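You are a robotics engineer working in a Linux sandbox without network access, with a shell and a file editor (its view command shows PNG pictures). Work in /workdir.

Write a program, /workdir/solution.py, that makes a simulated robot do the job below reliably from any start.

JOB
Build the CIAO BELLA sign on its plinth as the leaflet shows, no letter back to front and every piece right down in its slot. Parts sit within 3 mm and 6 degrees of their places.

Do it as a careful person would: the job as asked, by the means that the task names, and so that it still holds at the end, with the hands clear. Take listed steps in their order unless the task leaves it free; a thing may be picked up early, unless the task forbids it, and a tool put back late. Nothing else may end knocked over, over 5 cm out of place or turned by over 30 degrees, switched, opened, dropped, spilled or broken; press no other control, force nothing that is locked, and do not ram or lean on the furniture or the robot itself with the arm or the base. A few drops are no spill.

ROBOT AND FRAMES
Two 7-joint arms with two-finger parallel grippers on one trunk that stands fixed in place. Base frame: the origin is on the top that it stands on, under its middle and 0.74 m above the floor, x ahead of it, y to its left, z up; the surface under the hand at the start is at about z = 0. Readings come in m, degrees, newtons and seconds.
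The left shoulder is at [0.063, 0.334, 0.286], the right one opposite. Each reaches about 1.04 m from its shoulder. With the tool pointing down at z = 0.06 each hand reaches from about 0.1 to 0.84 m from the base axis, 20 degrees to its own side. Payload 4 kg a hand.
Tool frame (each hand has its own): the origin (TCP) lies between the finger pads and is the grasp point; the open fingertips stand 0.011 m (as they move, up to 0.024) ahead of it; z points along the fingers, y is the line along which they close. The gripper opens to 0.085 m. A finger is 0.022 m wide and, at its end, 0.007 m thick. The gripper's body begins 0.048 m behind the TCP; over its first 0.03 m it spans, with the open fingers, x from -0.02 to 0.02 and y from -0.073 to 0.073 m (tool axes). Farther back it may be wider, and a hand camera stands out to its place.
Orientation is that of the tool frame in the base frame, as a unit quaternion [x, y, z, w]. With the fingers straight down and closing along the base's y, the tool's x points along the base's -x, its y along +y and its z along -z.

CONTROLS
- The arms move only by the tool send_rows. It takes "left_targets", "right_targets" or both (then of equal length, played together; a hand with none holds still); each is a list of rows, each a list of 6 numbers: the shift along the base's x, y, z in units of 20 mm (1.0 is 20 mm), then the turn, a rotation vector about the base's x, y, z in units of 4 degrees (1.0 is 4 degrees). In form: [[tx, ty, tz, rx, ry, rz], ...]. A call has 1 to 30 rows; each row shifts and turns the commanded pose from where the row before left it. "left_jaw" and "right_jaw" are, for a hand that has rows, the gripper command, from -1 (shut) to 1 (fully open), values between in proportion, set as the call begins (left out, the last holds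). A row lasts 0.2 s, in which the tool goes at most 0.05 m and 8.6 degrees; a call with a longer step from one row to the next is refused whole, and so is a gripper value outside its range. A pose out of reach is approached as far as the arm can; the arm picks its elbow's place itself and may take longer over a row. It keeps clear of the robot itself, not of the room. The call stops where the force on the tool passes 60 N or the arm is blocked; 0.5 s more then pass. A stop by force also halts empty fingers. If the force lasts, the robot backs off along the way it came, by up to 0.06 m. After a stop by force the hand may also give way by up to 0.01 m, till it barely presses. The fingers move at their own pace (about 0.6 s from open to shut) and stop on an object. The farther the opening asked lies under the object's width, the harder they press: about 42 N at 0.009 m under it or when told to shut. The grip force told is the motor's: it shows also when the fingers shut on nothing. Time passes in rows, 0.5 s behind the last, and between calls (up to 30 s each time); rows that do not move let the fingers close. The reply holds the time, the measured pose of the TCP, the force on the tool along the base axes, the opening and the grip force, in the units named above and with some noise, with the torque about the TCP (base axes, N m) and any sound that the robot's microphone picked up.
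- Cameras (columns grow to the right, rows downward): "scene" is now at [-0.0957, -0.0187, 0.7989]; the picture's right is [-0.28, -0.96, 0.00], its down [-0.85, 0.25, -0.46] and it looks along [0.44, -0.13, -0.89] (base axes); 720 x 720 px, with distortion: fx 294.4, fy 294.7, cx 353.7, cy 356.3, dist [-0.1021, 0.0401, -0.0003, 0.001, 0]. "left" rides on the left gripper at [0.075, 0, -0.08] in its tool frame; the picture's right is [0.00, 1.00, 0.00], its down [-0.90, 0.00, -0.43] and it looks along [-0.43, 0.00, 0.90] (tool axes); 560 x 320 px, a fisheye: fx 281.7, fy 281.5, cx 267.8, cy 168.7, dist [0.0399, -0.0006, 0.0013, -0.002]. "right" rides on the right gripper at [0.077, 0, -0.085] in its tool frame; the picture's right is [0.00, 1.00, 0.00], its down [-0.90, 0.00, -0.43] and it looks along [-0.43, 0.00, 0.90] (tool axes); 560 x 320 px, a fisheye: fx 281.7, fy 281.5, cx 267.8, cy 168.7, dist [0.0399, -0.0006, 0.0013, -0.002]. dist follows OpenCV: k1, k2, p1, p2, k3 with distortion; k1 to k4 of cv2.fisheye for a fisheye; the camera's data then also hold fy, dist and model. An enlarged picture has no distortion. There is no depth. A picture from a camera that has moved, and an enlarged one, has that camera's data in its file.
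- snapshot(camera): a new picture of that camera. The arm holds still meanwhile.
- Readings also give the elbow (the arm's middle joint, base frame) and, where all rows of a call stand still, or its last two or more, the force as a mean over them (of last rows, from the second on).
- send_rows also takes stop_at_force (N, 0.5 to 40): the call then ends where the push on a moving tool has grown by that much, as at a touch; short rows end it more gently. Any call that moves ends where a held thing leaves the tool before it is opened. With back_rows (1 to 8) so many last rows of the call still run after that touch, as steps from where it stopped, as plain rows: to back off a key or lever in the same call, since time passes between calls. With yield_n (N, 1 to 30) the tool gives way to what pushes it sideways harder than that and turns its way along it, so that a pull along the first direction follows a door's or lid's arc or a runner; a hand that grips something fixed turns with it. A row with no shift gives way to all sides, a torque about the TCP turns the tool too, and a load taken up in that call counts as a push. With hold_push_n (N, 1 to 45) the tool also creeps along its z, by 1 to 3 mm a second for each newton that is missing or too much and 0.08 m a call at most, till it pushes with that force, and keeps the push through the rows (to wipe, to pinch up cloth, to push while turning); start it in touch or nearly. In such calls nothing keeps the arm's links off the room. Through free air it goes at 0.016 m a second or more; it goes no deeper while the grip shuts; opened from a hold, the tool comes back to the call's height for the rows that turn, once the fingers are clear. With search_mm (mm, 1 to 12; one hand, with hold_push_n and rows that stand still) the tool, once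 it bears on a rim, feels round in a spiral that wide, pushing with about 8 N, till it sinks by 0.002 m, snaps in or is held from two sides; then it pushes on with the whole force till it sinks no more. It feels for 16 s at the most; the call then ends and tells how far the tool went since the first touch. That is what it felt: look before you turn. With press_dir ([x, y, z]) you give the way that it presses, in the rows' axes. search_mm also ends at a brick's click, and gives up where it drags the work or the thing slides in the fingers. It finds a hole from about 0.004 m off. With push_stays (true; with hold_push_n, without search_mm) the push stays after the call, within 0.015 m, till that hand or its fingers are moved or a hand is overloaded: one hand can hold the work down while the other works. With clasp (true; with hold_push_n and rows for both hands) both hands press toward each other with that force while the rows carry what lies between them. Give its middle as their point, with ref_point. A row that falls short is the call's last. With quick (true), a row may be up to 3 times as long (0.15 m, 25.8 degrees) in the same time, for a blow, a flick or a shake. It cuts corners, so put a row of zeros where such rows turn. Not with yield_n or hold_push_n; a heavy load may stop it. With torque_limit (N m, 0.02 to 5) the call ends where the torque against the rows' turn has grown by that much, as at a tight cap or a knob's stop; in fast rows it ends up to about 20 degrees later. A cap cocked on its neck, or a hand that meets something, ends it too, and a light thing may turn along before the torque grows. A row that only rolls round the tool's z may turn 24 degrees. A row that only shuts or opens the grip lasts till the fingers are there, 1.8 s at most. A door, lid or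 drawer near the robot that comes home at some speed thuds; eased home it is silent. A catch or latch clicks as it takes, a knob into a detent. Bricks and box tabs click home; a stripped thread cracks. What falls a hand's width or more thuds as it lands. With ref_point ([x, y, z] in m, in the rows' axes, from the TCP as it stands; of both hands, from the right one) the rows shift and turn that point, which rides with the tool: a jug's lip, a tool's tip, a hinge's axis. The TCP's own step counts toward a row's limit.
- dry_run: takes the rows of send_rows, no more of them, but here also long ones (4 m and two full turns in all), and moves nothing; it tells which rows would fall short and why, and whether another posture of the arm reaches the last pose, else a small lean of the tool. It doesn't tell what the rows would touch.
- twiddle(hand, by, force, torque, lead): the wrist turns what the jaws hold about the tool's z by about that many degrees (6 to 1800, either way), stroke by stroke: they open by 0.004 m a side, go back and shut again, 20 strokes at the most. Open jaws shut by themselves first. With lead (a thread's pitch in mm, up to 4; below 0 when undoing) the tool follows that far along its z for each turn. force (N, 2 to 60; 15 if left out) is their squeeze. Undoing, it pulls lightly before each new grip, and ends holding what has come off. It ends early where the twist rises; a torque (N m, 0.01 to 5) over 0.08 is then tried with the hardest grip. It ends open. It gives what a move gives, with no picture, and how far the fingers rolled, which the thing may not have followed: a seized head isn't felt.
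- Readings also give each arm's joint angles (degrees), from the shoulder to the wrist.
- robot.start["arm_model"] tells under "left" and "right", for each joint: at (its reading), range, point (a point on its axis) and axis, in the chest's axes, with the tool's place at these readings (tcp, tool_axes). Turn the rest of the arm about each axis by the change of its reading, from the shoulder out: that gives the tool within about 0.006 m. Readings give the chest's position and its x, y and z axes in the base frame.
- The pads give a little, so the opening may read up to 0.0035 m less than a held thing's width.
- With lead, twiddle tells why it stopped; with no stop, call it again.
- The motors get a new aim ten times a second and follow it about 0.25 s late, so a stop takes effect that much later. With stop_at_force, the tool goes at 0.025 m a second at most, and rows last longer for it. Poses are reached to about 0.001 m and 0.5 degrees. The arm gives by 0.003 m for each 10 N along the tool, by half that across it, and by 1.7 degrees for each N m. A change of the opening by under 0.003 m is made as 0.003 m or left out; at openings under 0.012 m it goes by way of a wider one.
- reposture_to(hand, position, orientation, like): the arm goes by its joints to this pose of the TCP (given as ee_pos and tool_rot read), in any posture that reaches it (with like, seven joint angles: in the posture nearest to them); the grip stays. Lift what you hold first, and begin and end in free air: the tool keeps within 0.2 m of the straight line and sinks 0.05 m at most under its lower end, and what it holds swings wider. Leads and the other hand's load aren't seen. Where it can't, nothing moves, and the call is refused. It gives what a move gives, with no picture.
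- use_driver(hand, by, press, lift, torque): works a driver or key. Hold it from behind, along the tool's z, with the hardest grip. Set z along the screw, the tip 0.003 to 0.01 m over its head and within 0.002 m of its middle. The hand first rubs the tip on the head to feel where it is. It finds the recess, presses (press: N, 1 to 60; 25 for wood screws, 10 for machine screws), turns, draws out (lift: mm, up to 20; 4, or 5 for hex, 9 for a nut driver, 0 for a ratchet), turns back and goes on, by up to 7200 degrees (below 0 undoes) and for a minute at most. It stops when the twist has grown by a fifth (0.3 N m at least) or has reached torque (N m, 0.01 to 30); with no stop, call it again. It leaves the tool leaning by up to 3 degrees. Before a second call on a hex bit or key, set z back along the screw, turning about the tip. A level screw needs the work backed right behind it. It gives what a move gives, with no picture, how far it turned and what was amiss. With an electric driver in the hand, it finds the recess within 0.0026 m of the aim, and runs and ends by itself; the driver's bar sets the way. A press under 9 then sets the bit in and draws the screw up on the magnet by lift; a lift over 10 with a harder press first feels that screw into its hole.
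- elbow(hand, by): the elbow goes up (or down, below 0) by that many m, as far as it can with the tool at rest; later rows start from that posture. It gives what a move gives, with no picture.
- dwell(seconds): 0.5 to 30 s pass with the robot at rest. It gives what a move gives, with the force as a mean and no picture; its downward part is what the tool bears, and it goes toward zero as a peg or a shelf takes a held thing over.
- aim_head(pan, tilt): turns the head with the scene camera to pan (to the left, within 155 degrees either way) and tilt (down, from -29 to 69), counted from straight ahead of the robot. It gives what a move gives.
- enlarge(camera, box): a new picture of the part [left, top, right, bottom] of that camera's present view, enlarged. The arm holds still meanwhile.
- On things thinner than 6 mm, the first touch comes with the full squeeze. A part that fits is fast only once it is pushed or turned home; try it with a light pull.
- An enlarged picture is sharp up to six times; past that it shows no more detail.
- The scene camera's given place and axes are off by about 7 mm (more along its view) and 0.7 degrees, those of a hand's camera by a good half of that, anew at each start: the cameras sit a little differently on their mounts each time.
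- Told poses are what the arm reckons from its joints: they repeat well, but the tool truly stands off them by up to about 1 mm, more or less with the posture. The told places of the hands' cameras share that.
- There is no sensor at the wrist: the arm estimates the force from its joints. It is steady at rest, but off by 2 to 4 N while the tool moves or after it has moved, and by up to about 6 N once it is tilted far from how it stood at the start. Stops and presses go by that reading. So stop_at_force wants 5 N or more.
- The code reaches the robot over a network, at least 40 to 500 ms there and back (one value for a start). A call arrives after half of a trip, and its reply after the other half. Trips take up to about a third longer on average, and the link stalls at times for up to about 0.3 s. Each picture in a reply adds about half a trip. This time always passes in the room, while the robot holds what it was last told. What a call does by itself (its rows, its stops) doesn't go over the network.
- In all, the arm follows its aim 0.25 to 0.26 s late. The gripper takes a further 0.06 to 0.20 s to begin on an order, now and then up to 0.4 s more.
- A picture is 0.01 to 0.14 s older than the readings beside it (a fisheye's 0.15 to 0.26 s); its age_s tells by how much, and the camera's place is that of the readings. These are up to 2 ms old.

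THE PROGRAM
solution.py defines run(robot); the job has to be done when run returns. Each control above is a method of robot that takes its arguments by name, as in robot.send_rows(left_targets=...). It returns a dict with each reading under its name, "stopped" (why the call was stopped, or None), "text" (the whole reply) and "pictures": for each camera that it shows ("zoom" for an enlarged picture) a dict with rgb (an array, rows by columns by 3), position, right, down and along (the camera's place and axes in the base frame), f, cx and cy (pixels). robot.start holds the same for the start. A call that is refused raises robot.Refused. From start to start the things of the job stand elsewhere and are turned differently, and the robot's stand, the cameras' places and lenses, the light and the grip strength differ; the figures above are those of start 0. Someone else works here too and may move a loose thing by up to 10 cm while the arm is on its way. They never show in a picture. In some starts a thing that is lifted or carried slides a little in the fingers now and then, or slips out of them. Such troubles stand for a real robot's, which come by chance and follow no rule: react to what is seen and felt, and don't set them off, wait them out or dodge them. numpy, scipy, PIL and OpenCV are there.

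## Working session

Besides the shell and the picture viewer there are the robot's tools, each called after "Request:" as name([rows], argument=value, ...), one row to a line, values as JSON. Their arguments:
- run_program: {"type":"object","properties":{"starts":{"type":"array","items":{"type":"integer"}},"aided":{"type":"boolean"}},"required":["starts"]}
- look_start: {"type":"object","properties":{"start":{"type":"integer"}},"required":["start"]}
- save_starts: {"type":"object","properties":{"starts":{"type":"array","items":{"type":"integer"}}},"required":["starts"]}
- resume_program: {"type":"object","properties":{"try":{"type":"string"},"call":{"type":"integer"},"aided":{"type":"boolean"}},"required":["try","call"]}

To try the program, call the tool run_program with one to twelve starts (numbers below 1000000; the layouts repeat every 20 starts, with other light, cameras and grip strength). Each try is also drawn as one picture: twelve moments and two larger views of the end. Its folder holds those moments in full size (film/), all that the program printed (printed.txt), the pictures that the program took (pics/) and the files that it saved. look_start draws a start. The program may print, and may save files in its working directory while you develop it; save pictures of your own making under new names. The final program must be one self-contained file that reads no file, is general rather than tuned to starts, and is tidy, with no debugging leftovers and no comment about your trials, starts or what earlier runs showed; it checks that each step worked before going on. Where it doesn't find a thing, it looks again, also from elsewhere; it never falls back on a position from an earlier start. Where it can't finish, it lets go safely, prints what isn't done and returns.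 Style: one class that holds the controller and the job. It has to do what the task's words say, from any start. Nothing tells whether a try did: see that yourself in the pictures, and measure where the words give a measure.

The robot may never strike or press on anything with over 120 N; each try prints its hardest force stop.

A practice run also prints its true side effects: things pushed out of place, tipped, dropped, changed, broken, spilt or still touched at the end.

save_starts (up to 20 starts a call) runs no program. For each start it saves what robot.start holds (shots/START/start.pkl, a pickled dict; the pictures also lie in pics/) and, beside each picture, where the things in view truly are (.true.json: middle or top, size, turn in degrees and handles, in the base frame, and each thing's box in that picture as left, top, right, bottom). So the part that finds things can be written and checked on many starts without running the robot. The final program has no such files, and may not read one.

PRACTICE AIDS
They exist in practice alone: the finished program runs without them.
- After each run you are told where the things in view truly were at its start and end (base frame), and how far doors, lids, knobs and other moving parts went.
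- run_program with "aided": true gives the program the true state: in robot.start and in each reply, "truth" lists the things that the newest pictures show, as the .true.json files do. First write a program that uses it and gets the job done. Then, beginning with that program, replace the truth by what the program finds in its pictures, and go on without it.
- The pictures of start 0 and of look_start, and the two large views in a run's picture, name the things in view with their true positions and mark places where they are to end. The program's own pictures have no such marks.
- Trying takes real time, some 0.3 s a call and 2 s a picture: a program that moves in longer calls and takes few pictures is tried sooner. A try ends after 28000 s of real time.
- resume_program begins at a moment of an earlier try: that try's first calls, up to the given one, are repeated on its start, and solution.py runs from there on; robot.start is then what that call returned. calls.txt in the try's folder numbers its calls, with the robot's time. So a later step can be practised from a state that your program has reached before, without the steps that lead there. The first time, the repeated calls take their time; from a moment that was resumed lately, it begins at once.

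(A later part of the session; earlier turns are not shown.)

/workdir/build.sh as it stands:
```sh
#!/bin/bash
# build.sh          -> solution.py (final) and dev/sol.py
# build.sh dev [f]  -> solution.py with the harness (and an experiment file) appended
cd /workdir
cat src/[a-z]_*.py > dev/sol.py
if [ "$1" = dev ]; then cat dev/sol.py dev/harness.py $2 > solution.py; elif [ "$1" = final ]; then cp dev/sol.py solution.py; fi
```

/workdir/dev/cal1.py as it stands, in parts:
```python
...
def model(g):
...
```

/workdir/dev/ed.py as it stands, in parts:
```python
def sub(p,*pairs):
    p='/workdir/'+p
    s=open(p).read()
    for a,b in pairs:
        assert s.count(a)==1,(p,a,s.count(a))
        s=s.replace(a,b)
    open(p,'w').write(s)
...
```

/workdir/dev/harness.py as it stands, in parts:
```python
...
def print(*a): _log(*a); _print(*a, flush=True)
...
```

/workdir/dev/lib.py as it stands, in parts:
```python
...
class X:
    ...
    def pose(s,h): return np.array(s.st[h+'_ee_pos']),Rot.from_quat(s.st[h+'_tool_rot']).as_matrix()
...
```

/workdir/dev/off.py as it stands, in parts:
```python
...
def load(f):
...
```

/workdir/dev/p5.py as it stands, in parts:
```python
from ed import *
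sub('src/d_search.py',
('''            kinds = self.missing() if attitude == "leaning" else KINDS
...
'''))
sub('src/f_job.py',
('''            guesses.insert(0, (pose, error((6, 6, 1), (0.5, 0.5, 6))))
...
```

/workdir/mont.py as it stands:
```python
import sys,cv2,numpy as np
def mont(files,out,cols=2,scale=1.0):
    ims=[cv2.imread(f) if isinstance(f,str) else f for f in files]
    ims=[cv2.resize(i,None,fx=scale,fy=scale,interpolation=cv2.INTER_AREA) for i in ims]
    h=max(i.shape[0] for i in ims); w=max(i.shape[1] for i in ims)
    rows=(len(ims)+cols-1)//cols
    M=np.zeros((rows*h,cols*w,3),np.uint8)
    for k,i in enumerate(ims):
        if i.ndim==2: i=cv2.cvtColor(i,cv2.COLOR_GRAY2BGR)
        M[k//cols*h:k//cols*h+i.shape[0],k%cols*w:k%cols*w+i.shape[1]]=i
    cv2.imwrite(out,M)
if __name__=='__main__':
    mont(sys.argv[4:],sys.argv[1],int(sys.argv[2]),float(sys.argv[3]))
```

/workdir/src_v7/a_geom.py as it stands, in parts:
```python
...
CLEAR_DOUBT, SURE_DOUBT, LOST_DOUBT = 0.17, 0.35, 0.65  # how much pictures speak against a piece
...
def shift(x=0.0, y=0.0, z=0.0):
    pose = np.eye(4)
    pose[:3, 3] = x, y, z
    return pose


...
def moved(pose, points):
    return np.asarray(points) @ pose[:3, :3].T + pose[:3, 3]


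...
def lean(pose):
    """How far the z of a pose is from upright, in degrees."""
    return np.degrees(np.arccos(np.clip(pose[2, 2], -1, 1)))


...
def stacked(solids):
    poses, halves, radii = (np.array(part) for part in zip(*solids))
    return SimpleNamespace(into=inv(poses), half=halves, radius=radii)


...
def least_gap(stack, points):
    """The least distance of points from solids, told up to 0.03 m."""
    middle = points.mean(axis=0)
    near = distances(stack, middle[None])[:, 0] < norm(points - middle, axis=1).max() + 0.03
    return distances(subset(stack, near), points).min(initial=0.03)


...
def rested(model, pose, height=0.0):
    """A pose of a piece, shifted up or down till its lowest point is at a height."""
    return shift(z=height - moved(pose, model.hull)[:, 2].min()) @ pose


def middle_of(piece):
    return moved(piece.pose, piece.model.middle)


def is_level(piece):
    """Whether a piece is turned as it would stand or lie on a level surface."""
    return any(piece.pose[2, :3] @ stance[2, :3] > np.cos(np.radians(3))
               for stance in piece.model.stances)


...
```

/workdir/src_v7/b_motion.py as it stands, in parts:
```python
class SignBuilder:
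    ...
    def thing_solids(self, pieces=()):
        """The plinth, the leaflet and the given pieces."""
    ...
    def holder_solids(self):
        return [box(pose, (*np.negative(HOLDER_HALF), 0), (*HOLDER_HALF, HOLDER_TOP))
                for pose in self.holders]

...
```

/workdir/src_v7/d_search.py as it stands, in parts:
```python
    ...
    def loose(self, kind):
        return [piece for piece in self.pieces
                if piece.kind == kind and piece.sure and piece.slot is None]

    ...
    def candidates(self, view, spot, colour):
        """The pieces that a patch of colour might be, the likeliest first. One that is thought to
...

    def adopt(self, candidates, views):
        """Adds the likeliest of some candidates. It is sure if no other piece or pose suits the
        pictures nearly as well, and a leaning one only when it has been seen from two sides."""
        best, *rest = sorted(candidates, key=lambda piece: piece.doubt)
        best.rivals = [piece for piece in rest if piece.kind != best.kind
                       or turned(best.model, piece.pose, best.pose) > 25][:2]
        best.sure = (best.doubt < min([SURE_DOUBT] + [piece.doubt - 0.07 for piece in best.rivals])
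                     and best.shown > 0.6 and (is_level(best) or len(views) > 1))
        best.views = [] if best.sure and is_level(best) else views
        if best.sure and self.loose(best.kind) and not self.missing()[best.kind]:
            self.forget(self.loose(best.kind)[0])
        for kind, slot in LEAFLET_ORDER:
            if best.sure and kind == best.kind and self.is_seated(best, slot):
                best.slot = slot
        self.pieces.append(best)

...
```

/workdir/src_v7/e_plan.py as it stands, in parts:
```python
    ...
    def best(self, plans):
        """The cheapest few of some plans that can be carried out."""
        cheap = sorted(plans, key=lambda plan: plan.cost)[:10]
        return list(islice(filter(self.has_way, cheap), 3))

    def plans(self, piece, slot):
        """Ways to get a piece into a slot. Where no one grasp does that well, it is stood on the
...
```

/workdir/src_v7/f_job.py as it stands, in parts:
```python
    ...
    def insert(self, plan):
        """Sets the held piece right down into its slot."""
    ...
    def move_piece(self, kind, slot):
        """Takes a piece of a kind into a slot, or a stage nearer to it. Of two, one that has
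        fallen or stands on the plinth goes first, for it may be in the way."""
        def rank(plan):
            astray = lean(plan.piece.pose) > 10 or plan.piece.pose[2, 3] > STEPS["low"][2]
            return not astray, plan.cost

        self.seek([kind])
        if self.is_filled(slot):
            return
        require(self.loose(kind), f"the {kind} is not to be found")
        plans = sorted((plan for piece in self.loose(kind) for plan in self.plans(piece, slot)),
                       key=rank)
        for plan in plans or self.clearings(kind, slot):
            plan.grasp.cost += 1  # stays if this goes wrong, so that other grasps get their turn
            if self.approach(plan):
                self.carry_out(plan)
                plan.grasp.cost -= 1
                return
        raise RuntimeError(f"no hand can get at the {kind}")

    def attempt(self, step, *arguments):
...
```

View /workdir/runs/026_start89/film.png

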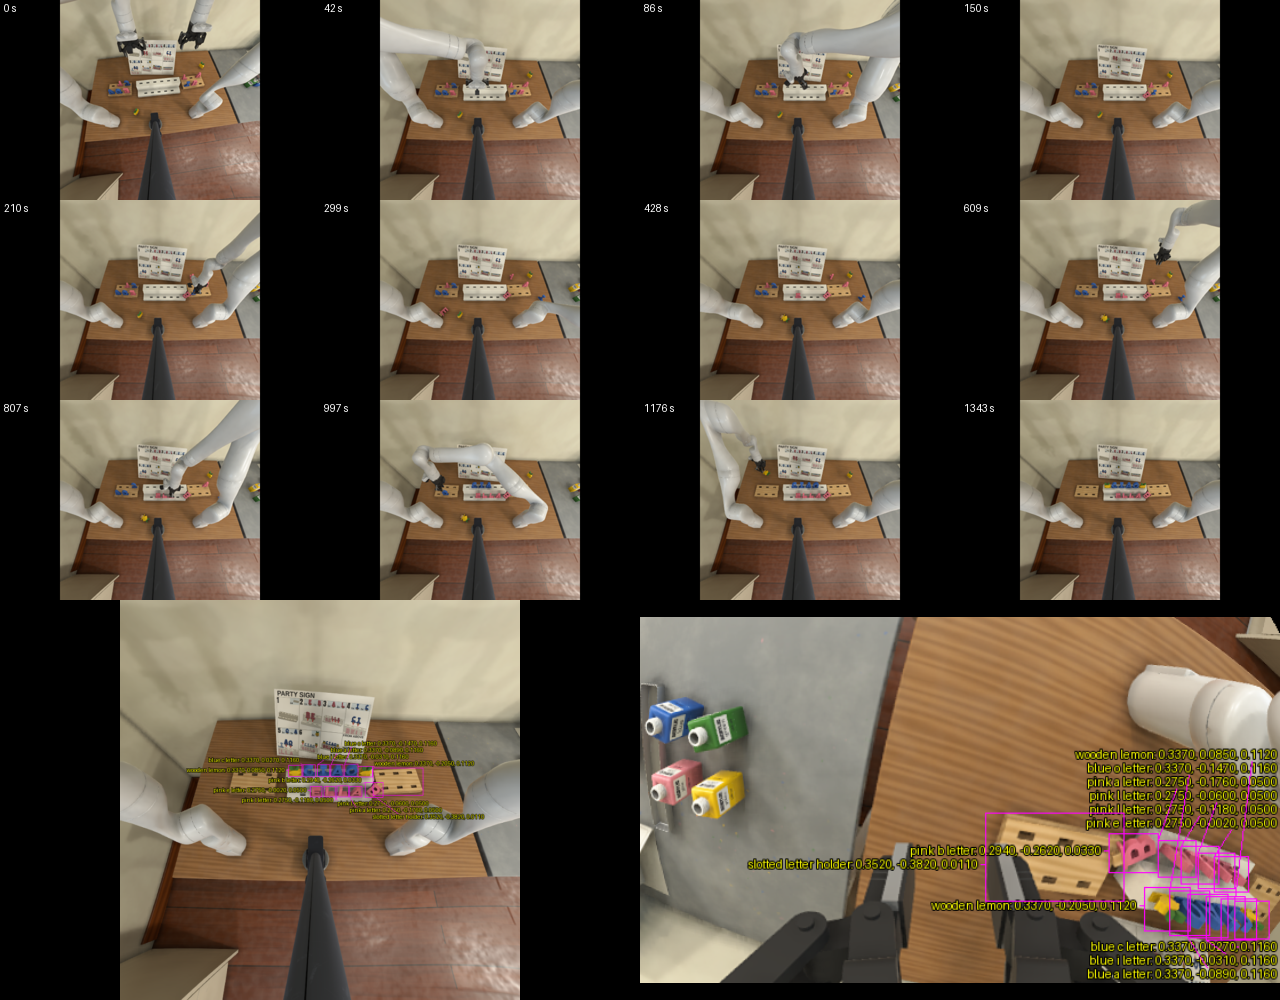

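```bash
cd /workdir; for n in 83 85 90 95; do echo "== $n"; grep -v "survey\|reposture.*True\|  held\|  follow\|  + \|  check\|forget\|  rec " runs/026_start$n/log.txt | grep -v "APPROACH True.* l0\.[0-9]) d.*('\(low\|high\)'" | grep -v "loose.* l0\.[0-9]) d0.[01]" | cut -c1-170 | tail -n +4; done
```

```text
== 83
[44 88s] holders scene (406.0 -518.0 0.0 h104.0 l0.0) (282.0 158.0 0.0 h88.0 l0.0)
[51 88s] ADOPT scene 1 yellow lemon? (343.9 -164.4 120.2 h-115.6 l113.9) d0.69 s0.91  riv yellow lemon 0.70 yellow lemon 0.72
[55 88s] ADOPT right 1 yellow lemon? (412.6 -183.2 16.1 h42.3 l0.0) d0.13 s0.50  riv yellow lemon 0.62
[55 88s] inspect [ 0.366 -0.169  0.113]
[59 135s] ADOPT right 2 yellow lemon? (411.2 -180.9 17.8 h42.8 l0.4) d0.22 s0.02  riv yellow lemon 1.06 yellow lemon 1.07
[59 135s] inspect [ 0.413 -0.183  0.044]
[78 224s] DROP pink B (274.0 -44.1 152.7 h-89.8 l0.5)
[80 226s] Setback: the pink B slipped out of the fingers.
[88 237s] TRUTH pink b letter [0.177, -0.113, 0.009] -172.0
[89 237s] ADOPT scene 1 pink B (172.4 -90.1 9.6 h-171.7 l91.3) d0.14 s1.00  riv pink B 0.41 pink B 0.56
[92 255s] APPROACH True pink B (172.4 -90.1 9.6 h-171.7 l91.3) d0.14 s1.00 left lean 46 w50 cost 8.4 (460.0 20.0 16.0 h150.0 l0.0) [ 70.  70. -20.  48.  16. 111.  -4.]
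[93 255s]   loose pink B (173.1 -89.9 8.5 h-171.8 l90.6) d0.04 s1.00 moved [-0.7  1.   0. ]
[148 367s] DROP pink E (251.3 91.6 71.9 h90.5 l0.3)
[150 370s] Setback: the pink E slipped out of the fingers.
[158 382s] TRUTH pink e letter [0.252, 0.092, 0.046] 91.0
[197 468s] DROP pink L (291.2 -102.4 152.2 h-55.8 l0.1)
[199 470s] Setback: the pink L slipped out of the fingers.
[205 478s] TRUTH pink l letter [0.329, -0.074, 0.101] -59.0
[206 478s] ADOPT scene 1 pink L (307.3 -86.6 101.1 h-59.0 l90.9) d0.13 s1.00  riv pink L 0.66 pink L 0.69
[206 478s] plans 3 cpu 5 pink L (307.3 -86.6 101.1 h-59.0 l90.9) d0.13 s1.00
[209 498s] APPROACH True pink L (307.3 -86.6 101.1 h-59.0 l90.9) d0.13 s1.00 left lean 46 w50 cost 7.8 (460.0 -20.0 16.0 h180.0 l0.0) [ 17.  48. -29.  84. -23.  70. 120.]
[210 498s]   loose pink L (308.3 -86.8 101.6 h-58.8 l90.7) d0.09 s0.91 moved [ 0.7 -0.6  0.7]
[265 606s] DROP pink L (334.6 -166.5 130.1 h-116.4 l0.3)
[267 609s] Setback: the pink L slipped out of the fingers.
[272 613s] TRUTH pink l letter [0.445, -0.037, 0.009] 66.0
[273 613s] ADOPT scene 1 pink L (465.8 -47.3 8.9 h66.7 l90.0) d0.09 s0.83  riv pink L 0.49 pink L 0.63
[273 613s] plans 3 cpu 7 pink L (465.8 -47.3 8.9 h66.7 l90.0) d0.09 s0.83
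[276 631s] APPROACH True pink L (465.8 -47.3 8.9 h66.7 l90.0) d0.09 s0.83 right lean 0 w11 cost 10.1 (476.0 47.7 9.0 h150.0 l90.0) [ 27.  37. -20. 102.  17.  44. -78.]
[277 631s]   loose pink L (466.7 -47.6 9.4 h66.5 l90.1) d0.17 s1.00 moved [ 0.1 -0.5 -0.9]
[306 678s] APPROACH True pink L (476.8 48.3 9.0 h150.0 l90.0) d0.16 s1.00 left lean 45 w50 cost 8.3 (460.0 100.0 16.0 h0.0 l0.0) [  51.   56.  -13.   79.   49.   80. -145
[307 678s]   loose pink L (478.0 49.0 9.6 h149.8 l90.3) d0.09 s0.98 moved [-0.7 -0.6 -1.2]
[310 684s] Setback: the pink L is not between the fingers as it should be.
[318 695s] TRUTH pink l letter [0.455, 0.116, 0.009] 155.0
[319 695s] ADOPT scene 1 pink L (464.8 136.7 8.1 h154.1 l89.7) d0.14 s1.00  riv pink L 0.52 pink L 0.76
[322 709s] APPROACH True pink L (464.8 136.7 8.1 h154.1 l89.7) d0.14 s1.00 left lean 45 w50 cost 10.2 (460.0 260.0 16.0 h-30.0 l0.0) [  47.   49.  -11.   96.   50.   71. 
[323 709s]   loose pink L (465.6 137.8 8.8 h154.7 l90.0) d0.06 s0.98 moved [-0.2 -0.8 -1.3]
[521 1081s] plans 3 cpu 5 yellow lemon (158.8 262.8 16.2 h105.6 l0.1) d0.09 s0.97
[546 1131s] The sign is built.
[546 1131s] real 2659 s, cpu 364 s
== 85
[44 94s] holders scene (330.0 -300.0 0.0 h76.0 l0.0) (350.0 360.0 0.0 h72.0 l0.0)
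[128 245s] stop: stopped in row 3 (left hand): it sank and bears again, or is held from two sides; the commanded pose is now th
[146 288s] DROP pink L (346.5 -164.4 153.1 h-99.0 l0.4)
[148 290s] Setback: the pink L slipped out of the fingers.
[154 298s] TRUTH pink l letter [0.379, -0.292, 0.045] -90.0
[155 298s] ADOPT scene 1 pink L (377.4 -268.2 47.0 h-89.0 l96.9) d0.12 s1.00  riv pink L 0.69 pink L 0.75
[155 298s] plans 3 cpu 6 pink L (377.4 -268.2 47.0 h-89.0 l96.9) d0.12 s1.00
[158 316s] APPROACH True pink L (377.4 -268.2 47.0 h-89.0 l96.9) d0.12 s1.00 right lean 7 w18 cost 7.9 (475.9 -402.5 25.5 h-120.0 l96.7) [ -7.  18. -11. 125.  -6.  37.  9
[159 316s]   loose pink L (378.3 -269.2 46.8 h-93.0 l96.8) d0.10 s1.00 moved [-0.1 -0.9  1. ]
[180 350s] APPROACH True pink L (476.9 -401.1 25.5 h-120.0 l96.7) d0.14 s0.96 right lean 57 w18 cost 6.9 (540.0 -430.0 16.0 h-120.0 l0.0) [-35.  49.  20. 113. -69.  77. -
[181 350s]   loose pink L (477.7 -399.4 25.9 h-117.7 l96.7) d0.01 s0.76 moved [ 0.2  0.2 -1.9]
[245 457s] stop: stopped in row 3 (right hand): it sank and bears again, or is held from two sides; the commanded pose is now t
[262 496s] DROP blue C (360.2 203.3 152.1 h-8.5 l0.5)
[264 499s] Setback: the blue C slipped out of the fingers.
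[269 503s] TRUTH blue c letter [0.111, 0.152, 0.009] -42.0
[270 503s] ADOPT scene 1 blue C (127.1 170.4 8.8 h-41.9 l90.6) d0.22 s0.96  riv blue C 0.49 blue C 0.56
[270 503s] plans 3 cpu 14 blue C (127.1 170.4 8.8 h-41.9 l90.6) d0.22 s0.96
[274 546s] APPROACH True blue C (127.1 170.4 8.8 h-41.9 l90.6) d0.22 s0.96 right lean 1 w24 cost 9.9 (124.0 117.7 9.0 h30.0 l90.0) [ 80.  41.  -1.  89.   0.  49. -33.]
[275 546s]   loose blue C (125.9 169.3 9.0 h-42.3 l91.0) d0.23 s0.88 moved [-0.2  0.2  1.7]
[297 596s] APPROACH True blue C (124.8 116.7 9.0 h30.0 l90.0) d0.21 s0.76 left lean 45 w50 cost 7.3 (500.0 290.0 16.0 h180.0 l0.0) [ 48.  50. -28. 105.  10.  75. -23.]
[298 596s]   loose blue C (123.3 115.5 8.2 h29.7 l90.2) d0.09 s0.96 moved [-1.8 -0.8  0.2]
[336 662s] stop: stopped in row 3 (left hand): it sank and bears again, or is held from two sides; the commanded pose is now th
[419 820s] plans 3 cpu 4 yellow lemon (112.9 -177.2 17.9 h40.2 l0.2) d0.07 s0.92
[430 852s] DROP yellow lemon (339.5 185.2 199.0 h90.2 l0.0)
[432 854s] Setback: the yellow lemon slipped out of the fingers.
[438 862s] TRUTH wooden lemon [0.3, 0.185, 0.099] -91.0
[440 862s] inspect [0.34  0.185 0.122]
[444 879s] inspect [0.375 0.19  0.03 ]
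[448 883s] ADOPT left 1 yellow lemon? (303.1 190.2 58.8 h84.4 l42.4) d0.50 s0.61  riv yellow lemon 0.67 yellow lemon 0.68
[448 883s] inspect [0.286 0.189 0.08 ]
[451 897s] inspect [0.375 0.09  0.03 ]
[455 922s] ADOPT left 1 yellow lemon (318.7 189.2 91.5 h89.0 l92.0) d0.34 s0.72  riv yellow lemon 0.47 yellow lemon 0.49
[455 922s] plans 0 cpu 0 yellow lemon (203.8 336.5 17.4 h141.1 l0.1) d0.06 s0.96
[455 922s] plans 3 cpu 5 yellow lemon (318.7 189.2 91.5 h89.0 l92.0) d0.34 s0.72
[462 955s] APPROACH True yellow lemon (318.7 189.2 91.5 h89.0 l92.0) d0.34 s0.72 right lean 57 w50 cost 12.7 (460.0 130.0 16.0 h30.0 l0.0) [92. 47.  0. 91. 66. 67. 44.]
[465 955s] ADOPT right 1 yellow lemon? (272.2 151.7 112.7 h-41.3 l96.1) d0.85 s0.75  riv yellow lemon 1.01 yellow lemon 1.16
[465 955s]   loose yellow lemon (321.5 185.6 96.6 h88.6 l92.1) d0.37 s0.85 moved [-3.4 -5.1 -3.1]
[465 955s] Setback: the yellow lemon is not where it was.
[473 980s] TRUTH wooden lemon [0.3, 0.185, 0.099] -91.0
[477 980s] inspect [0.288 0.171 0.113]
[481 1015s] ADOPT left 2 yellow lemon (318.5 184.9 102.4 h-91.8 l96.1) d0.23 s0.82  riv yellow lemon 0.50 yellow lemon 0.50
[481 1015s] plans 0 cpu 0 yellow lemon (203.8 336.5 17.4 h141.1 l0.1) d0.06 s0.96
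[481 1015s] plans 3 cpu 5 yellow lemon (318.5 184.9 102.4 h-91.8 l96.1) d0.23 s0.82
[488 1064s] APPROACH True yellow lemon (318.5 184.9 102.4 h-91.8 l96.1) d0.23 s0.82 right lean 51 w50 cost 6.9 (460.0 210.0 16.0 h180.0 l0.0) [89. 44. -1. 89. 60. 66. 52.
[489 1064s]   loose yellow lemon (318.5 185.4 102.3 h-91.5 l95.7) d0.20 s0.85 moved [-0.5 -0.   0.1]
[533 1154s] plans 3 cpu 13 yellow lemon (203.8 336.5 17.4 h141.1 l0.1) d0.06 s0.96
[537 1181s]   loose yellow lemon (202.7 338.3 16.1 h141.0 l0.1) d0.21 s0.89 moved [ 2.  -0.7 -1.3]
[558 1214s] The sign is built.
[558 1214s] real 2748 s, cpu 439 s
== 90
[44 95s] holders scene (402.0 -478.0 0.0 h92.0 l0.0) (286.0 254.0 0.0 h60.0 l0.0)
[91 268s] DROP pink E (257.7 146.1 125.0 h19.3 l0.2)
[93 271s] Setback: the pink E slipped out of the fingers.
[99 281s] TRUTH pink e letter [0.211, 0.042, 0.009] -178.0
[100 281s] ADOPT scene 1 pink E (211.5 66.1 8.3 h-178.6 l90.8) d0.13 s1.00  riv pink E 0.49 pink E 0.57
[100 281s] plans 3 cpu 6 pink E (211.5 66.1 8.3 h-178.6 l90.8) d0.13 s1.00
[104 306s] APPROACH True pink E (211.5 66.1 8.3 h-178.6 l90.8) d0.13 s1.00 right lean 2 w24 cost 10.5 (420.0 128.0 9.0 h0.0 l90.0) [ 70.  33.  -2. 106.   3.  40.  18.]
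[105 306s]   loose pink E (210.9 65.0 8.4 h-178.3 l91.1) d0.08 s1.00 moved [ 0.6 -0.1  1.1]
[128 359s] APPROACH True pink E (419.8 129.7 9.0 h0.0 l90.0) d0.16 s0.85 left lean 45 w50 cost 7.7 (420.0 120.0 16.0 h150.0 l0.0) [  2.  40.  10. 124. -72.  55. -20.]
[129 359s]   loose pink E (421.1 129.2 9.6 h0.5 l90.7) d0.03 s1.00 moved [ 1.3 -0.6 -0.5]
[132 367s] Setback: the pink E is not between the fingers as it should be.
[140 377s] TRUTH pink e letter [0.447, 0.082, 0.009] 5.0
[141 377s] ADOPT scene 1 pink E (449.8 57.9 7.9 h4.8 l90.4) d0.17 s1.00  riv pink E 0.46 pink E 0.48
[144 394s] APPROACH True pink E (449.8 57.9 7.9 h4.8 l90.4) d0.17 s1.00 left lean 35 w50 cost 9.7 (540.0 240.0 16.0 h150.0 l0.0) [ 14.  36.   2. 120. -75.  36. -40.]
[145 394s]   loose pink E (449.7 57.6 9.2 h4.7 l90.5) d0.02 s1.00 moved [-0.2 -1.3 -0.3]
[414 958s] DROP yellow lemon (337.0 -255.6 170.8 h-90.5 l0.4)
[416 961s] Setback: the yellow lemon slipped out of the fingers.
[424 971s] TRUTH wooden lemon [0.337, -0.255, 0.112] 90.0
[425 971s] The sign is built.
[425 971s] real 2353 s, cpu 323 s
== 95
[44 114s] holders scene (270.0 -328.0 0.0 h84.0 l0.0) (246.0 404.0 0.0 h84.0 l0.0)
[51 114s] ADOPT scene 1 blue A? (218.8 482.4 22.4 h83.2 l0.1) d0.24 s0.57  riv blue A 0.41 blue O 0.47
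[54 114s] holders left (246.0 416.0 0.0 h84.0 l0.0) (270.0 -328.0 0.0 h84.0 l0.0)
[55 114s] inspect [0.217 0.483 0.047]
[92 327s] APPROACH True pink E (203.8 349.6 17.9 h82.8 l0.3) d0.06 s1.00 left lean 52 w16 cost 6.7 (380.0 330.0 16.0 h-120.0 l0.0) [ 51.  36. -18. 140.  36.  62.  -8.]
[272 723s] APPROACH True blue A (219.6 483.2 18.9 h82.5 l1.4) d0.25 s0.95 left lean 23 w16 cost 1.9 ('high', 3) [-58.  22.  -1. 124. -10.  56. -18.]
[279 739s] DROP blue A (315.5 113.7 214.3 h88.0 l4.5)
[281 743s] Setback: the blue A slipped out of the fingers.
[286 748s] TRUTH blue a letter [0.164, 0.274, 0.009] -96.0
[287 748s] ADOPT scene 1 blue A (186.5 271.1 8.8 h84.4 l89.9) d0.10 s0.96  riv blue A 0.46 blue A 0.48
[287 748s] plans 3 cpu 5 blue A (186.5 271.1 8.8 h84.4 l89.9) d0.10 s0.96
[290 768s] REFUSED reposture_to it found no way there; nothing moved
[290 768s] reposture right False [ -88.  -57. -138.   65.  -37.   69.  -57.] -> [ 76.  52.   0.  67.  -0.  60. -82.]
[291 768s] APPROACH True blue A (186.5 271.1 8.8 h84.4 l89.9) d0.10 s0.96 right lean 2 w24 cost 10.7 (108.0 130.0 9.0 h-90.0 l90.0) [ -88.  -57. -138.   65.  -37.   69.  
[292 768s]   loose blue A (185.8 271.8 8.6 h84.0 l90.7) d0.16 s0.88 moved [0.6 0.2 0.8]
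[300 788s] REFUSED reposture_to it found no way there; nothing moved
[300 788s] reposture right False [ -77.  -35. -149.   98.  -21.   53.  116.] -> [86. 32.  0. 99.  0. 49. 94.]
[313 815s] plans 3 cpu 4 blue A (107.1 130.7 9.0 h-90.0 l90.0) d0.08 s0.56
[317 836s] APPROACH True blue A (107.1 130.7 9.0 h-90.0 l90.0) d0.08 s0.56 right lean 45 w50 cost 8.2 (540.0 -230.0 16.0 h-150.0 l0.0) [ 57.  52.  -4.  87. -37.  72. 142.
[318 836s]   loose blue A (109.2 130.4 9.5 h-89.9 l90.2) d0.15 s0.86 moved [ 0.3 -0.5  2.1]
[363 938s] no way right
[363 938s] plans 3 cpu 10 blue O (210.0 414.7 22.6 h83.0 l0.1) d0.11 s0.83
[441 1126s] The sign is built.
[441 1126s] real 2527 s, cpu 352 s
```

```bash
cd /workdir; grep -A6 "^\[306 " runs/026_start83/log.txt | cut -c1-220; grep -A6 "^\[128 " runs/026_start90/log.txt | cut -c1-220; echo; grep -h -B1 "not between" runs/02[2-6]*/log.txt | head -0; for f in $(grep -l "not between" runs/02[2-6]*/log.txt); do echo $f; grep -B5 "not between" $f | grep "APPROACH\|follow\|loose" | cut -c1-200; done; grep -h "APPROACH True.* w50" runs/02[2-6]*/log.txt | wc -l; grep "^30[89] \|^310 " runs/026_start83/calls.txt | cut -c1-300
```

```text
[306 678s] APPROACH True pink L (476.8 48.3 9.0 h150.0 l90.0) d0.16 s1.00 left lean 45 w50 cost 8.3 (460.0 100.0 16.0 h0.0 l0.0) [  51.   56.  -13.   79.   49.   80. -145.]
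[307 678s]   loose pink L (478.0 49.0 9.6 h149.8 l90.3) d0.09 s0.98 moved [-0.7 -0.6 -1.2]
[310 684s]   follow  off [-0.2  0.1  0.3] F [0.8, -1.4, -0.2] w 0.0 25.0 1.8s
[310 684s]   forget pink L (478.0 49.0 9.6 h149.8 l90.3) d0.09 s0.98
[310 684s] Setback: the pink L is not between the fingers as it should be.
[315 695s] reposture left True [ -33.   -1.   32.   98.    0.   82. -100.] -> [ -65.    0.    0.   98.    0.   82. -100.]
[317 695s] survey (526.0 -86.0 0.0 h-94.0 l0.0) 0.81
[128 359s] APPROACH True pink E (419.8 129.7 9.0 h0.0 l90.0) d0.16 s0.85 left lean 45 w50 cost 7.7 (420.0 120.0 16.0 h150.0 l0.0) [  2.  40.  10. 124. -72.  55. -20.]
[129 359s]   loose pink E (421.1 129.2 9.6 h0.5 l90.7) d0.03 s1.00 moved [ 1.3 -0.6 -0.5]
[132 367s]   follow  off [ 0.1 -0.1  0.1] F [0.8, 0.9, -2.5] w 0.0 24.1 2.0s
[132 367s]   forget pink E (421.1 129.2 9.6 h0.5 l90.7) d0.03 s1.00
[132 367s] Setback: the pink E is not between the fingers as it should be.
[137 377s] reposture left True [-31.  -1.  34.  99.   0.  82. -19.] -> [-65.   0.   0.  98.   0.  82. -19.]
[139 377s] survey (494.0 -66.0 0.0 h-92.0 l0.0) 0.80

runs/022_start58/log.txt
[192 353s] APPROACH True pink E (460.2 98.4 9.0 h0.0 l90.0) d0.13 s0.99 left lean 45 w50 cost 8.3 (460.0 50.0 16.0 h150.0 l0.0) [ -0.  42.   0. 116. -70.  49. -29.]
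[193 353s]   loose pink E (458.8 97.6 8.6 h0.3 l90.1) d0.01 s0.87 moved [-1.4  0.4 -0.8]
[196 360s]   follow  off [-0.2  0.2 -0.1] F [-1.5, -0.7, 2.1] w 0.0 24.2 1.8s
runs/026_start83/log.txt
[306 678s] APPROACH True pink L (476.8 48.3 9.0 h150.0 l90.0) d0.16 s1.00 left lean 45 w50 cost 8.3 (460.0 100.0 16.0 h0.0 l0.0) [  51.   56.  -13.   79.   49.   80. -145.]
[307 678s]   loose pink L (478.0 49.0 9.6 h149.8 l90.3) d0.09 s0.98 moved [-0.7 -0.6 -1.2]
[310 684s]   follow  off [-0.2  0.1  0.3] F [0.8, -1.4, -0.2] w 0.0 25.0 1.8s
runs/026_start90/log.txt
[128 359s] APPROACH True pink E (419.8 129.7 9.0 h0.0 l90.0) d0.16 s0.85 left lean 45 w50 cost 7.7 (420.0 120.0 16.0 h150.0 l0.0) [  2.  40.  10. 124. -72.  55. -20.]
[129 359s]   loose pink E (421.1 129.2 9.6 h0.5 l90.7) d0.03 s1.00 moved [ 1.3 -0.6 -0.5]
[132 367s]   follow  off [ 0.1 -0.1  0.1] F [0.8, 0.9, -2.5] w 0.0 24.1 2.0s
58
308 679.2 s send_rows
309 682.3 s send_rows
310 684.1 s send_rows
```

```bash
cd /workdir; python - <<'E'
import sys; sys.path.insert(0,'dev')
from ed import *
sub('src/d_search.py',('''    def adopt(self, candidates, views):
        """Adds the likeliest of some candidates. It is sure if no other piece or pose suits the
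        pictures nearly as well, and a leaning one only when it has been seen from two sides."""
''','''    def rests_squarely(self, piece):
        """Whether a piece stands upright, or lies level and cuts into nothing."""
        things = stacked(self.thing_solids() + self.holder_solids())
        gap = least_gap(things, moved(piece.pose, piece.model.hull))
        return lean(piece.pose) < 3 or (is_level(piece) and gap > -0.004)

    def adopt(self, candidates, views):
        """Adds the likeliest of some candidates. It is sure if no other piece or pose suits the
        pictures nearly as well, and if it rests squarely or has been seen from two sides."""
'''),
('''        best.sure = (best.doubt < min([SURE_DOUBT] + [piece.doubt - 0.07 for piece in best.rivals])
                     and best.shown > 0.6 and (is_level(best) or len(views) > 1))
        best.views = [] if best.sure and is_level(best) else views
''','''        square = self.rests_squarely(best)
        best.sure = (best.doubt < min([SURE_DOUBT] + [piece.doubt - 0.07 for piece in best.rivals])
                     and best.shown > 0.6 and (square or len(views) > 1))
        best.views = [] if best.sure and square else views
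'''))
sub('src/f_job.py',('''        raise RuntimeError(f"no hand can get at the {kind}")
''','''        for piece in self.loose(kind):
            piece.sure = False  # to be looked at afresh, from another side
        raise RuntimeError(f"no hand can get at the {kind}")
'''))
E
./build.sh; cat dev/t26.py; cat dev/off.py; ls runs/026_start89/dbg | head -80 | tr '\n' ' '
```

```text
# plans for recorded stuck pieces
from off import *
import glob
def last(run,call):
    fs=sorted(glob.glob(f'/workdir/runs/{run}/dbg/*.pkl')); import re
    i=[k for k,f in enumerate(fs) if 'look' in f and int(re.search(r'look(\d+)',f).group(1))<=call][-1]
    return [f for f in fs[i:] if 'plans' in f][0]
for run,call in [('025_start69',142),('025_start74',541),('025_start78',314),('025_start77',440),('025_start77',530),('025_start71',308)]:
    b,m=load(last(run,call)); kind=m.piece.kind; slot=m.slot
    for p in b.loose(kind):
        t=time.time(); pl=b.plans(p,slot)
        print(run,call,kind,(p.pose[:3,3]*1e3).round(),round(lean(p.pose)),[('%s sp%.0f w%.0f lean%.0f gc%.1f c%.1f -> l%.0f'%(q.hand,q.spare*1e3,q.grasp.width*1e3,180-lean(p.pose@q.grasp.pose),q.grasp.cost,q.cost,lean(q.pose))) for q in pl[:2]],'%.0fs'%(time.time()-t))
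    t=time.time()
    print('    clear',[('%s %s w%.0f lean%.0f c%.1f d%s'%(q.piece.kind,q.hand,q.grasp.width*1e3,180-lean(q.piece.pose@q.grasp.pose),q.cost,((q.pose-q.piece.pose)[:2,3]*1e3).round())) for q in islice(b.clearings(kind,slot),3)],'%.0fs'%(time.time()-t))
import sys,pickle,json,time
sys.path[:0]=['/workdir','/workdir/dev']
from sol import *
from mont import mont
np.set_printoptions(precision=3,suppress=True,linewidth=160)
class Fake:
    class Refused(Exception): pass
    def __init__(s,start): s.start=start
    def dry_run(s,**k): return {'text':'every row is in reach'}
def builder(n): return SignBuilder(Fake(pickle.load(open(f'/workdir/shots/{n%20}/start.pkl','rb'))))
def truth(n):
    T={}
    for c in ['scene','left','right']:
        for t in json.load(open(f'/workdir/shots/{n%20}/pics/000_{c}.true.json'))['things']: T[(t['name'],tuple(t['centre']))]=t
    return list(T.values())
def kind_of(t):
    w=t['name'].split()
    return 'yellow lemon' if 'lemon' in w else f'{w[0]} {w[1].upper()}' if w[-1]=='letter' else None
def true_pieces(b,T):
    out=[]
    for t in T:
        k=kind_of(t)
        if k:
            pose=shift(*t['centre'][:2],t['foot_top_z'][0]+TAB)@turn('z',t['yaw'])
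            if t['centre'][2]<.012: pose=shift(*t['centre'][:2],.009)@turn('z',t['yaw'])@turn('x',-90)@shift(z=-.0205)
            out.append(SimpleNamespace(**vars(estimate(pose,error((3,3,1),(.3,.3,3)))),kind=k,colour=k.split()[0],model=b.models[k.split()[1]],slot=None,sure=True,views=[],rivals=[]))
    return out
def as_view(p,camera=None):
    return SimpleNamespace(camera=camera or p['cam'],told=told_pose(p),error=estimate(np.eye(4),error(.4,.06)),f=p['f'],centre=np.array([p['cx'],p['cy']]),solids=[box(np.eye(4),(5,5,5),(6,6,6))],rgb=cv2.GaussianBlur(p['rgb'].astype(np.float32),(0,0),.8),grey=np.ones(p['rgb'].shape[:2]))
def load_png(f,camera):
    p=json.load(open(f[:-4]+'.json')); p['rgb']=cv2.imread(f)[...,::-1]; return as_view(p,camera)
def overlay(b,view,things,text='',zoom=1):
    im=np.ascontiguousarray(view.rgb[...,::-1]).clip(0,255).astype(np.uint8)
    im=cv2.resize(im,None,fx=zoom,fy=zoom,interpolation=cv2.INTER_CUBIC)
    for th in things:
        m=b.match_edges(view,th,1.2*MM)
        if not len(m.point): continue
        miss=np.sum(moved(inv(b.eye(view))@th.pose,m.point)*m.plane,axis=1)
        for u,f,e in zip(b.project(view,moved(th.pose,m.point)),m.found,miss):
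            cv2.circle(im,tuple(int(v) for v in np.rint(((u+.5)*zoom-.5)*8)),10,(0,0,255) if not f else (0,255,0) if abs(e)<.3*MM+.3*m.pixel else (0,255,255),-1,cv2.LINE_AA,3)
    for i,t in enumerate(text.split('\n')): cv2.putText(im,t,(5,20+20*i),0,.6,(255,255,255),2)
    return im
def true_world(n):
    b=builder(n); T=truth(n)
    pl=[t for t in T if 'plinth' in t['name']][0]
    b.plinth=SimpleNamespace(**vars(estimate(shift(*pl['centre'][:2])@turn('z',pl['yaw']),error((10,10,1),(.3,.3,3)))),model=plinth_model(),colour='white')
    lf=[t for t in T if 'leaflet' in t['name']][0]
    b.leaflet=shift(*lf['centre'][:2])@turn('z',lf['yaw'])@shift(y=-.0965)
    x,y=pl['centre'][:2]
    b.table=SimpleNamespace(far=x+.457,left=y+.63,right=y-.63)
    b.pieces=true_pieces(b,T)
    b.holders=[shift(*t['centre'][:2])@turn('z',t['yaw']) for t in T if 'holder' in t['name']]
    return b

def load(f):
    import os,re
    n=int(re.search(r'start(\d+)',f).group(1)); b=builder(n)
    class U(pickle.Unpickler):
        def find_class(s,m,n): return Fake.Refused if n=='Refused' else super().find_class(m,n)
        def persistent_load(s,pid):
            if pid[0]=='model': return b.models[pid[1]]
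            if pid[0]=='none': return None
            rgb=cv2.imread(os.path.dirname(f)+'/'+pid[1]+'.png')[...,::-1].astype(np.float32)
            return rgb if pid[0]=='rgb' else grown((rgb.min(axis=2) > 0.7 * rgb.max(axis=2) - 6).astype(np.uint8), 1)
    d,more=U(open(f,'rb')).load(); vars(b).update(d)
    if b.plinth: b.plinth.model=plinth_model()
    return b,SimpleNamespace(**more)
001_look002.pkl 002_look011.pkl 003_look012.pkl 004_look013.pkl 005_look014.pkl 006_look018.pkl 007_look021.pkl 008_look024.pkl 009_look031.pkl 010_look036.pkl 011_look039.pkl 012_look043.pkl 013_cal.pkl 014_look044.pkl 015_look045.pkl 016_look046.pkl 017_look047.pkl 018_look048.pkl 019_look049.pkl 020_look050.pkl 021_look051.pkl 022_look052.pkl 023_look053.pkl 024_look054.pkl 025_look055.pkl 026_look056.pkl 027_look060.pkl 028_loose.pkl 029_look071.pkl 030_look072.pkl 031_look074.pkl 032_ident.pkl 033_plans.pkl 034_look078.pkl 035_loose.pkl 036_look085.pkl 037_look086.pkl 038_held.pkl 039_look089.pkl 040_look090.pkl 041_held.pkl 042_look095.pkl 043_look096.pkl 044_plans.pkl 045_look100.pkl 046_loose.pkl 047_look107.pkl 048_look108.pkl 049_held.pkl 050_look111.pkl 051_look112.pkl 052_held.pkl 053_look117.pkl 054_look118.pkl 055_plans.pkl 056_look119.pkl 057_look120.pkl 058_plans.pkl 059_look121.pkl 060_look122.pkl 061_plans.pkl 062_look123.pkl 063_look124.pkl 064_plans.pkl 065_look125.pkl 066_look126.pkl 067_plans.pkl 068_look127.pkl 069_look128.pkl 070_look133.pkl 071_loose.pkl 072_look145.pkl 073_look146.pkl 074_look148.pkl 075_ident.pkl 076_plans.pkl 077_look154.pkl 078_loose.pkl 079_look163.pkl 080_look164.pkl 
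```

```bash
cd /workdir/dev; cat > t29.py <<'E'
from off import *
b,m=load('/workdir/runs/026_start89/dbg/033_plans.pkl'); p=m.piece
print(b.rests_squarely(p), middle_of(p))
p.pose=shift(*(np.array([.295,-.261,.034])-middle_of(p)))@p.pose
p.pose=rested(p.model,p.pose,.025)
print(b.rests_squarely(p))
t=time.time(); pl=b.plans(p,m.slot)
print([('%s sp%.0f w%.0f lean%.0f gc%.1f c%.1f -> l%.0f'%(q.hand,q.spare*1e3,q.grasp.width*1e3,180-lean(p.pose@q.grasp.pose),q.grasp.cost,q.cost,lean(q.pose))) for q in pl[:3]],time.time()-t)
import glob
for f in sorted(glob.glob('/workdir/runs/026*/dbg/*ident.pkl')):
    b,m=load(f); p=m.piece
    if p.sure and lean(p.pose)>3 and len(m.views)==1: print(f[14:],p.kind,(middle_of(p)*1e3).round(),round(lean(p.pose)),b.rests_squarely(p))
E
python t29.py
```

```text
False [ 0.303 -0.264  0.01 ]
True
['right sp13 w43 lean1 gc3.7 c12.4 -> l90', 'right sp13 w43 lean1 gc3.7 c12.4 -> l90', 'right sp13 w43 lean1 gc3.7 c12.5 -> l90'] 3.4025590419769287
026_start83/dbg/039_ident.pkl pink B [ 177. -122.    9.] 91 True
026_start83/dbg/080_ident.pkl pink L [335. -70. 101.] 91 True
026_start83/dbg/107_ident.pkl pink L [436. -35.   9.] 90 True
026_start83/dbg/130_ident.pkl pink L [451. 108.   8.] 90 True
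026_start85/dbg/063_ident.pkl pink L [ 377. -300.   43.] 97 True
026_start85/dbg/110_ident.pkl blue C [106. 147.   9.] 91 True
026_start85/dbg/186_ident.pkl yellow lemon [290. 190.  91.] 92 False
026_start86/dbg/048_ident.pkl pink L [ 143. -124.    9.] 90 True
026_start87/dbg/043_ident.pkl pink E [141. 173.  21.] 98 True
026_start87/dbg/060_ident.pkl pink E [481. 325.  21.] 97 True
026_start87/dbg/089_ident.pkl pink L [130. -64.   9.] 90 True
026_start87/dbg/127_ident.pkl pink L [ 220. -119.   35.] 90 True
026_start89/dbg/032_ident.pkl pink B [ 303. -264.   10.] 91 False
026_start89/dbg/075_ident.pkl pink E [150. 283.   8.] 91 True
026_start89/dbg/094_ident.pkl yellow lemon [87. 98.  9.] 91 True
026_start89/dbg/248_ident.pkl yellow lemon [576. 230.   8.] 91 True
026_start90/dbg/042_ident.pkl pink E [212.  34.   8.] 91 True
026_start90/dbg/059_ident.pkl pink E [447.  90.   8.] 90 True
026_start91/dbg/139_ident.pkl yellow lemon [411. 114.   8.] 91 True
026_start93/dbg/064_ident.pkl pink L [221.  24.  21.] 97 True
026_start93/dbg/101_ident.pkl pink L [266. 397.  30.] 89 True
026_start93/dbg/128_ident.pkl pink L [514. 367.   9.] 90 True
026_start94/dbg/077_ident.pkl pink L [350. 178.   8.] 92 True
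026_start94/dbg/079_ident.pkl yellow lemon [438. 122.   8.] 91 True
026_start94/dbg/138_ident.pkl blue C [122.  36.   8.] 91 True
026_start94/dbg/145_ident.pkl blue C [139.  69.   8.] 91 True
026_start94/dbg/168_ident.pkl blue C [477. 192.   9.] 90 True
026_start94/dbg/225_ident.pkl blue O [382. 409.  23.] 94 True
026_start95/dbg/116_ident.pkl blue A [155. 274.   9.] 90 True
```

```bash
cd /workdir; cat dev/x_shift.py; cat dev/x_stuck.py
```

```text
# ---- experiment: in odd starts, beliefs are shifted as if someone had moved a thing
_N = int(_os.path.basename(_os.getcwd()).split('start')[-1]); _R = np.random.default_rng(_N); _S.limit = 1800
_S.moves = 0; _PIECE = set(_R.choice(12, 3, replace=False)); _PLINTH = set(_R.choice(12, 2, replace=False))
def _nudge(pose, turn_by):
    a, r = _R.uniform(0, 2 * np.pi), _R.choice([.012, .03, .06, .1])
    return shift(r * np.cos(a), r * np.sin(a)) @ pose @ turn('z', _R.uniform(-turn_by, turn_by))
if _N % 2:
    @_wrap('move_piece')
    def _(b, go, kind, slot):
        _S.moves += 1
        if _S.moves in _PIECE:
            for p in b.loose(kind):
                for _ in range(50):
                    new = _nudge(p.pose, 30)
                    if least_gap(stacked(b.thing_solids(b.others(p)) + b.trunk_solids()), moved(new, p.model.skin)) > .02:
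                        _log('SHIFT', _pc(p), _p(new)); p.pose = new; break
        return go()
    @_wrap('insert')
    def _(b, go, plan):
        if _S.moves in _PLINTH:
            new = _nudge(b.plinth.pose, 12); _log('SHIFT plinth', _p(b.plinth.pose), _p(new))
            plan.pose = new @ inv(b.plinth.pose) @ plan.pose; b.plinth.pose = new; b.carry_along()
        return go()


# ---- experiment: let some pieces fall at awkward places, and seat only those
_S.limit = 1900
_R = np.random.default_rng(int(_os.path.basename(_os.getcwd()).split('start')[-1]) * 7 + 1)
def _truth(b):
    b.robot.enlarge(camera='scene', box=[0, 0, 720, 720])
    _log('TRUTH', *['%s %s %s' % (t['name'], t['centre'], t.get('yaw')) for t in _S.truth or [] if ('letter' in t['name'] and 'holder' not in t['name'] or 'lemon' in t['name']) and not any(norm(np.subtract(t['centre'][:2], middle_of(p)[:2])) < .012 for p in b.pieces)])
def _fumble(b, kind, slot):
    plans = sorted((q for p in b.loose(kind) for q in b.plans(p, slot)), key=lambda q: q.cost)
    plan = next(filter(b.approach, plans)); home = plan.piece.pose
    b.take(plan); piece, hand = b.held, plan.hand
    for _ in range(60):
        w = _R.random()
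        base = b.plinth.pose @ shift(_R.uniform(-.17, .17), _R.uniform(-.06, .0), 0) if w < .55 else home @ shift(*_R.normal(0, .05, 2), 0)
        at = base[:3, 3]; at[2] = b.support(at) + _R.uniform(.07, .11)
        pose = shift(*at) @ turn('z', heading(base) + _R.normal(0, 20)) @ turn('y', _R.normal(0, 20))
        goal = b.posture(hand, pose @ inv(piece.grip))
        if goal is not None and b.clearance(hand, pose @ inv(piece.grip), .03, b.obstacles(hand, piece), moved(piece.grip, piece.model.skin)) > .008 and b.travel(hand, goal): break
    _log('DROP', kind, _p(piece.pose))
    b.robot.send_rows(**{hand + '_targets': [[0] * 6] * 3, hand + '_jaw': 2 * (b.opening(hand) + .006) / .085 - 1})
    b.stay(hand, 0)
def experiment(b):
    b.succeeds(b.get_ready)
    for i in sorted(_R.choice(11, 3, replace=False)):
        kind, slot = LEAFLET_ORDER[i]; tries = 0
        b.attempt(_fumble, b, kind, slot); b.succeeds(b.take_stock); _truth(b)
        while not b.is_filled(slot) and tries < 14:
            tries += 1 if b.attempt(b.move_piece, kind, slot) else 2
            b.succeeds(b.take_stock)
            if not b.is_filled(slot): _truth(b)
        print(kind, 'SEATED' if b.is_filled(slot) else 'FAILED', tries)
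```

```bash
cd /workdir; python - <<'E'
mix=open('dev/x_mix.py').read(); sh=open('dev/x_shift.py').read().replace('if _N % 2:','if True:')
ind=lambda s:'\n'.join('    '+l if l else l for l in s.split('\n'))
open('dev/x_both.py','w').write("\n\nif int(_os.path.basename(_os.getcwd()).split('start')[-1]) < 200:\n"+ind(mix)+"\nelse:\n"+ind(sh)+"\n")
E
./build.sh dev dev/x_both.py; python -c "import ast;ast.parse(open('solution.py').read())"
```

```text
(no output)
```

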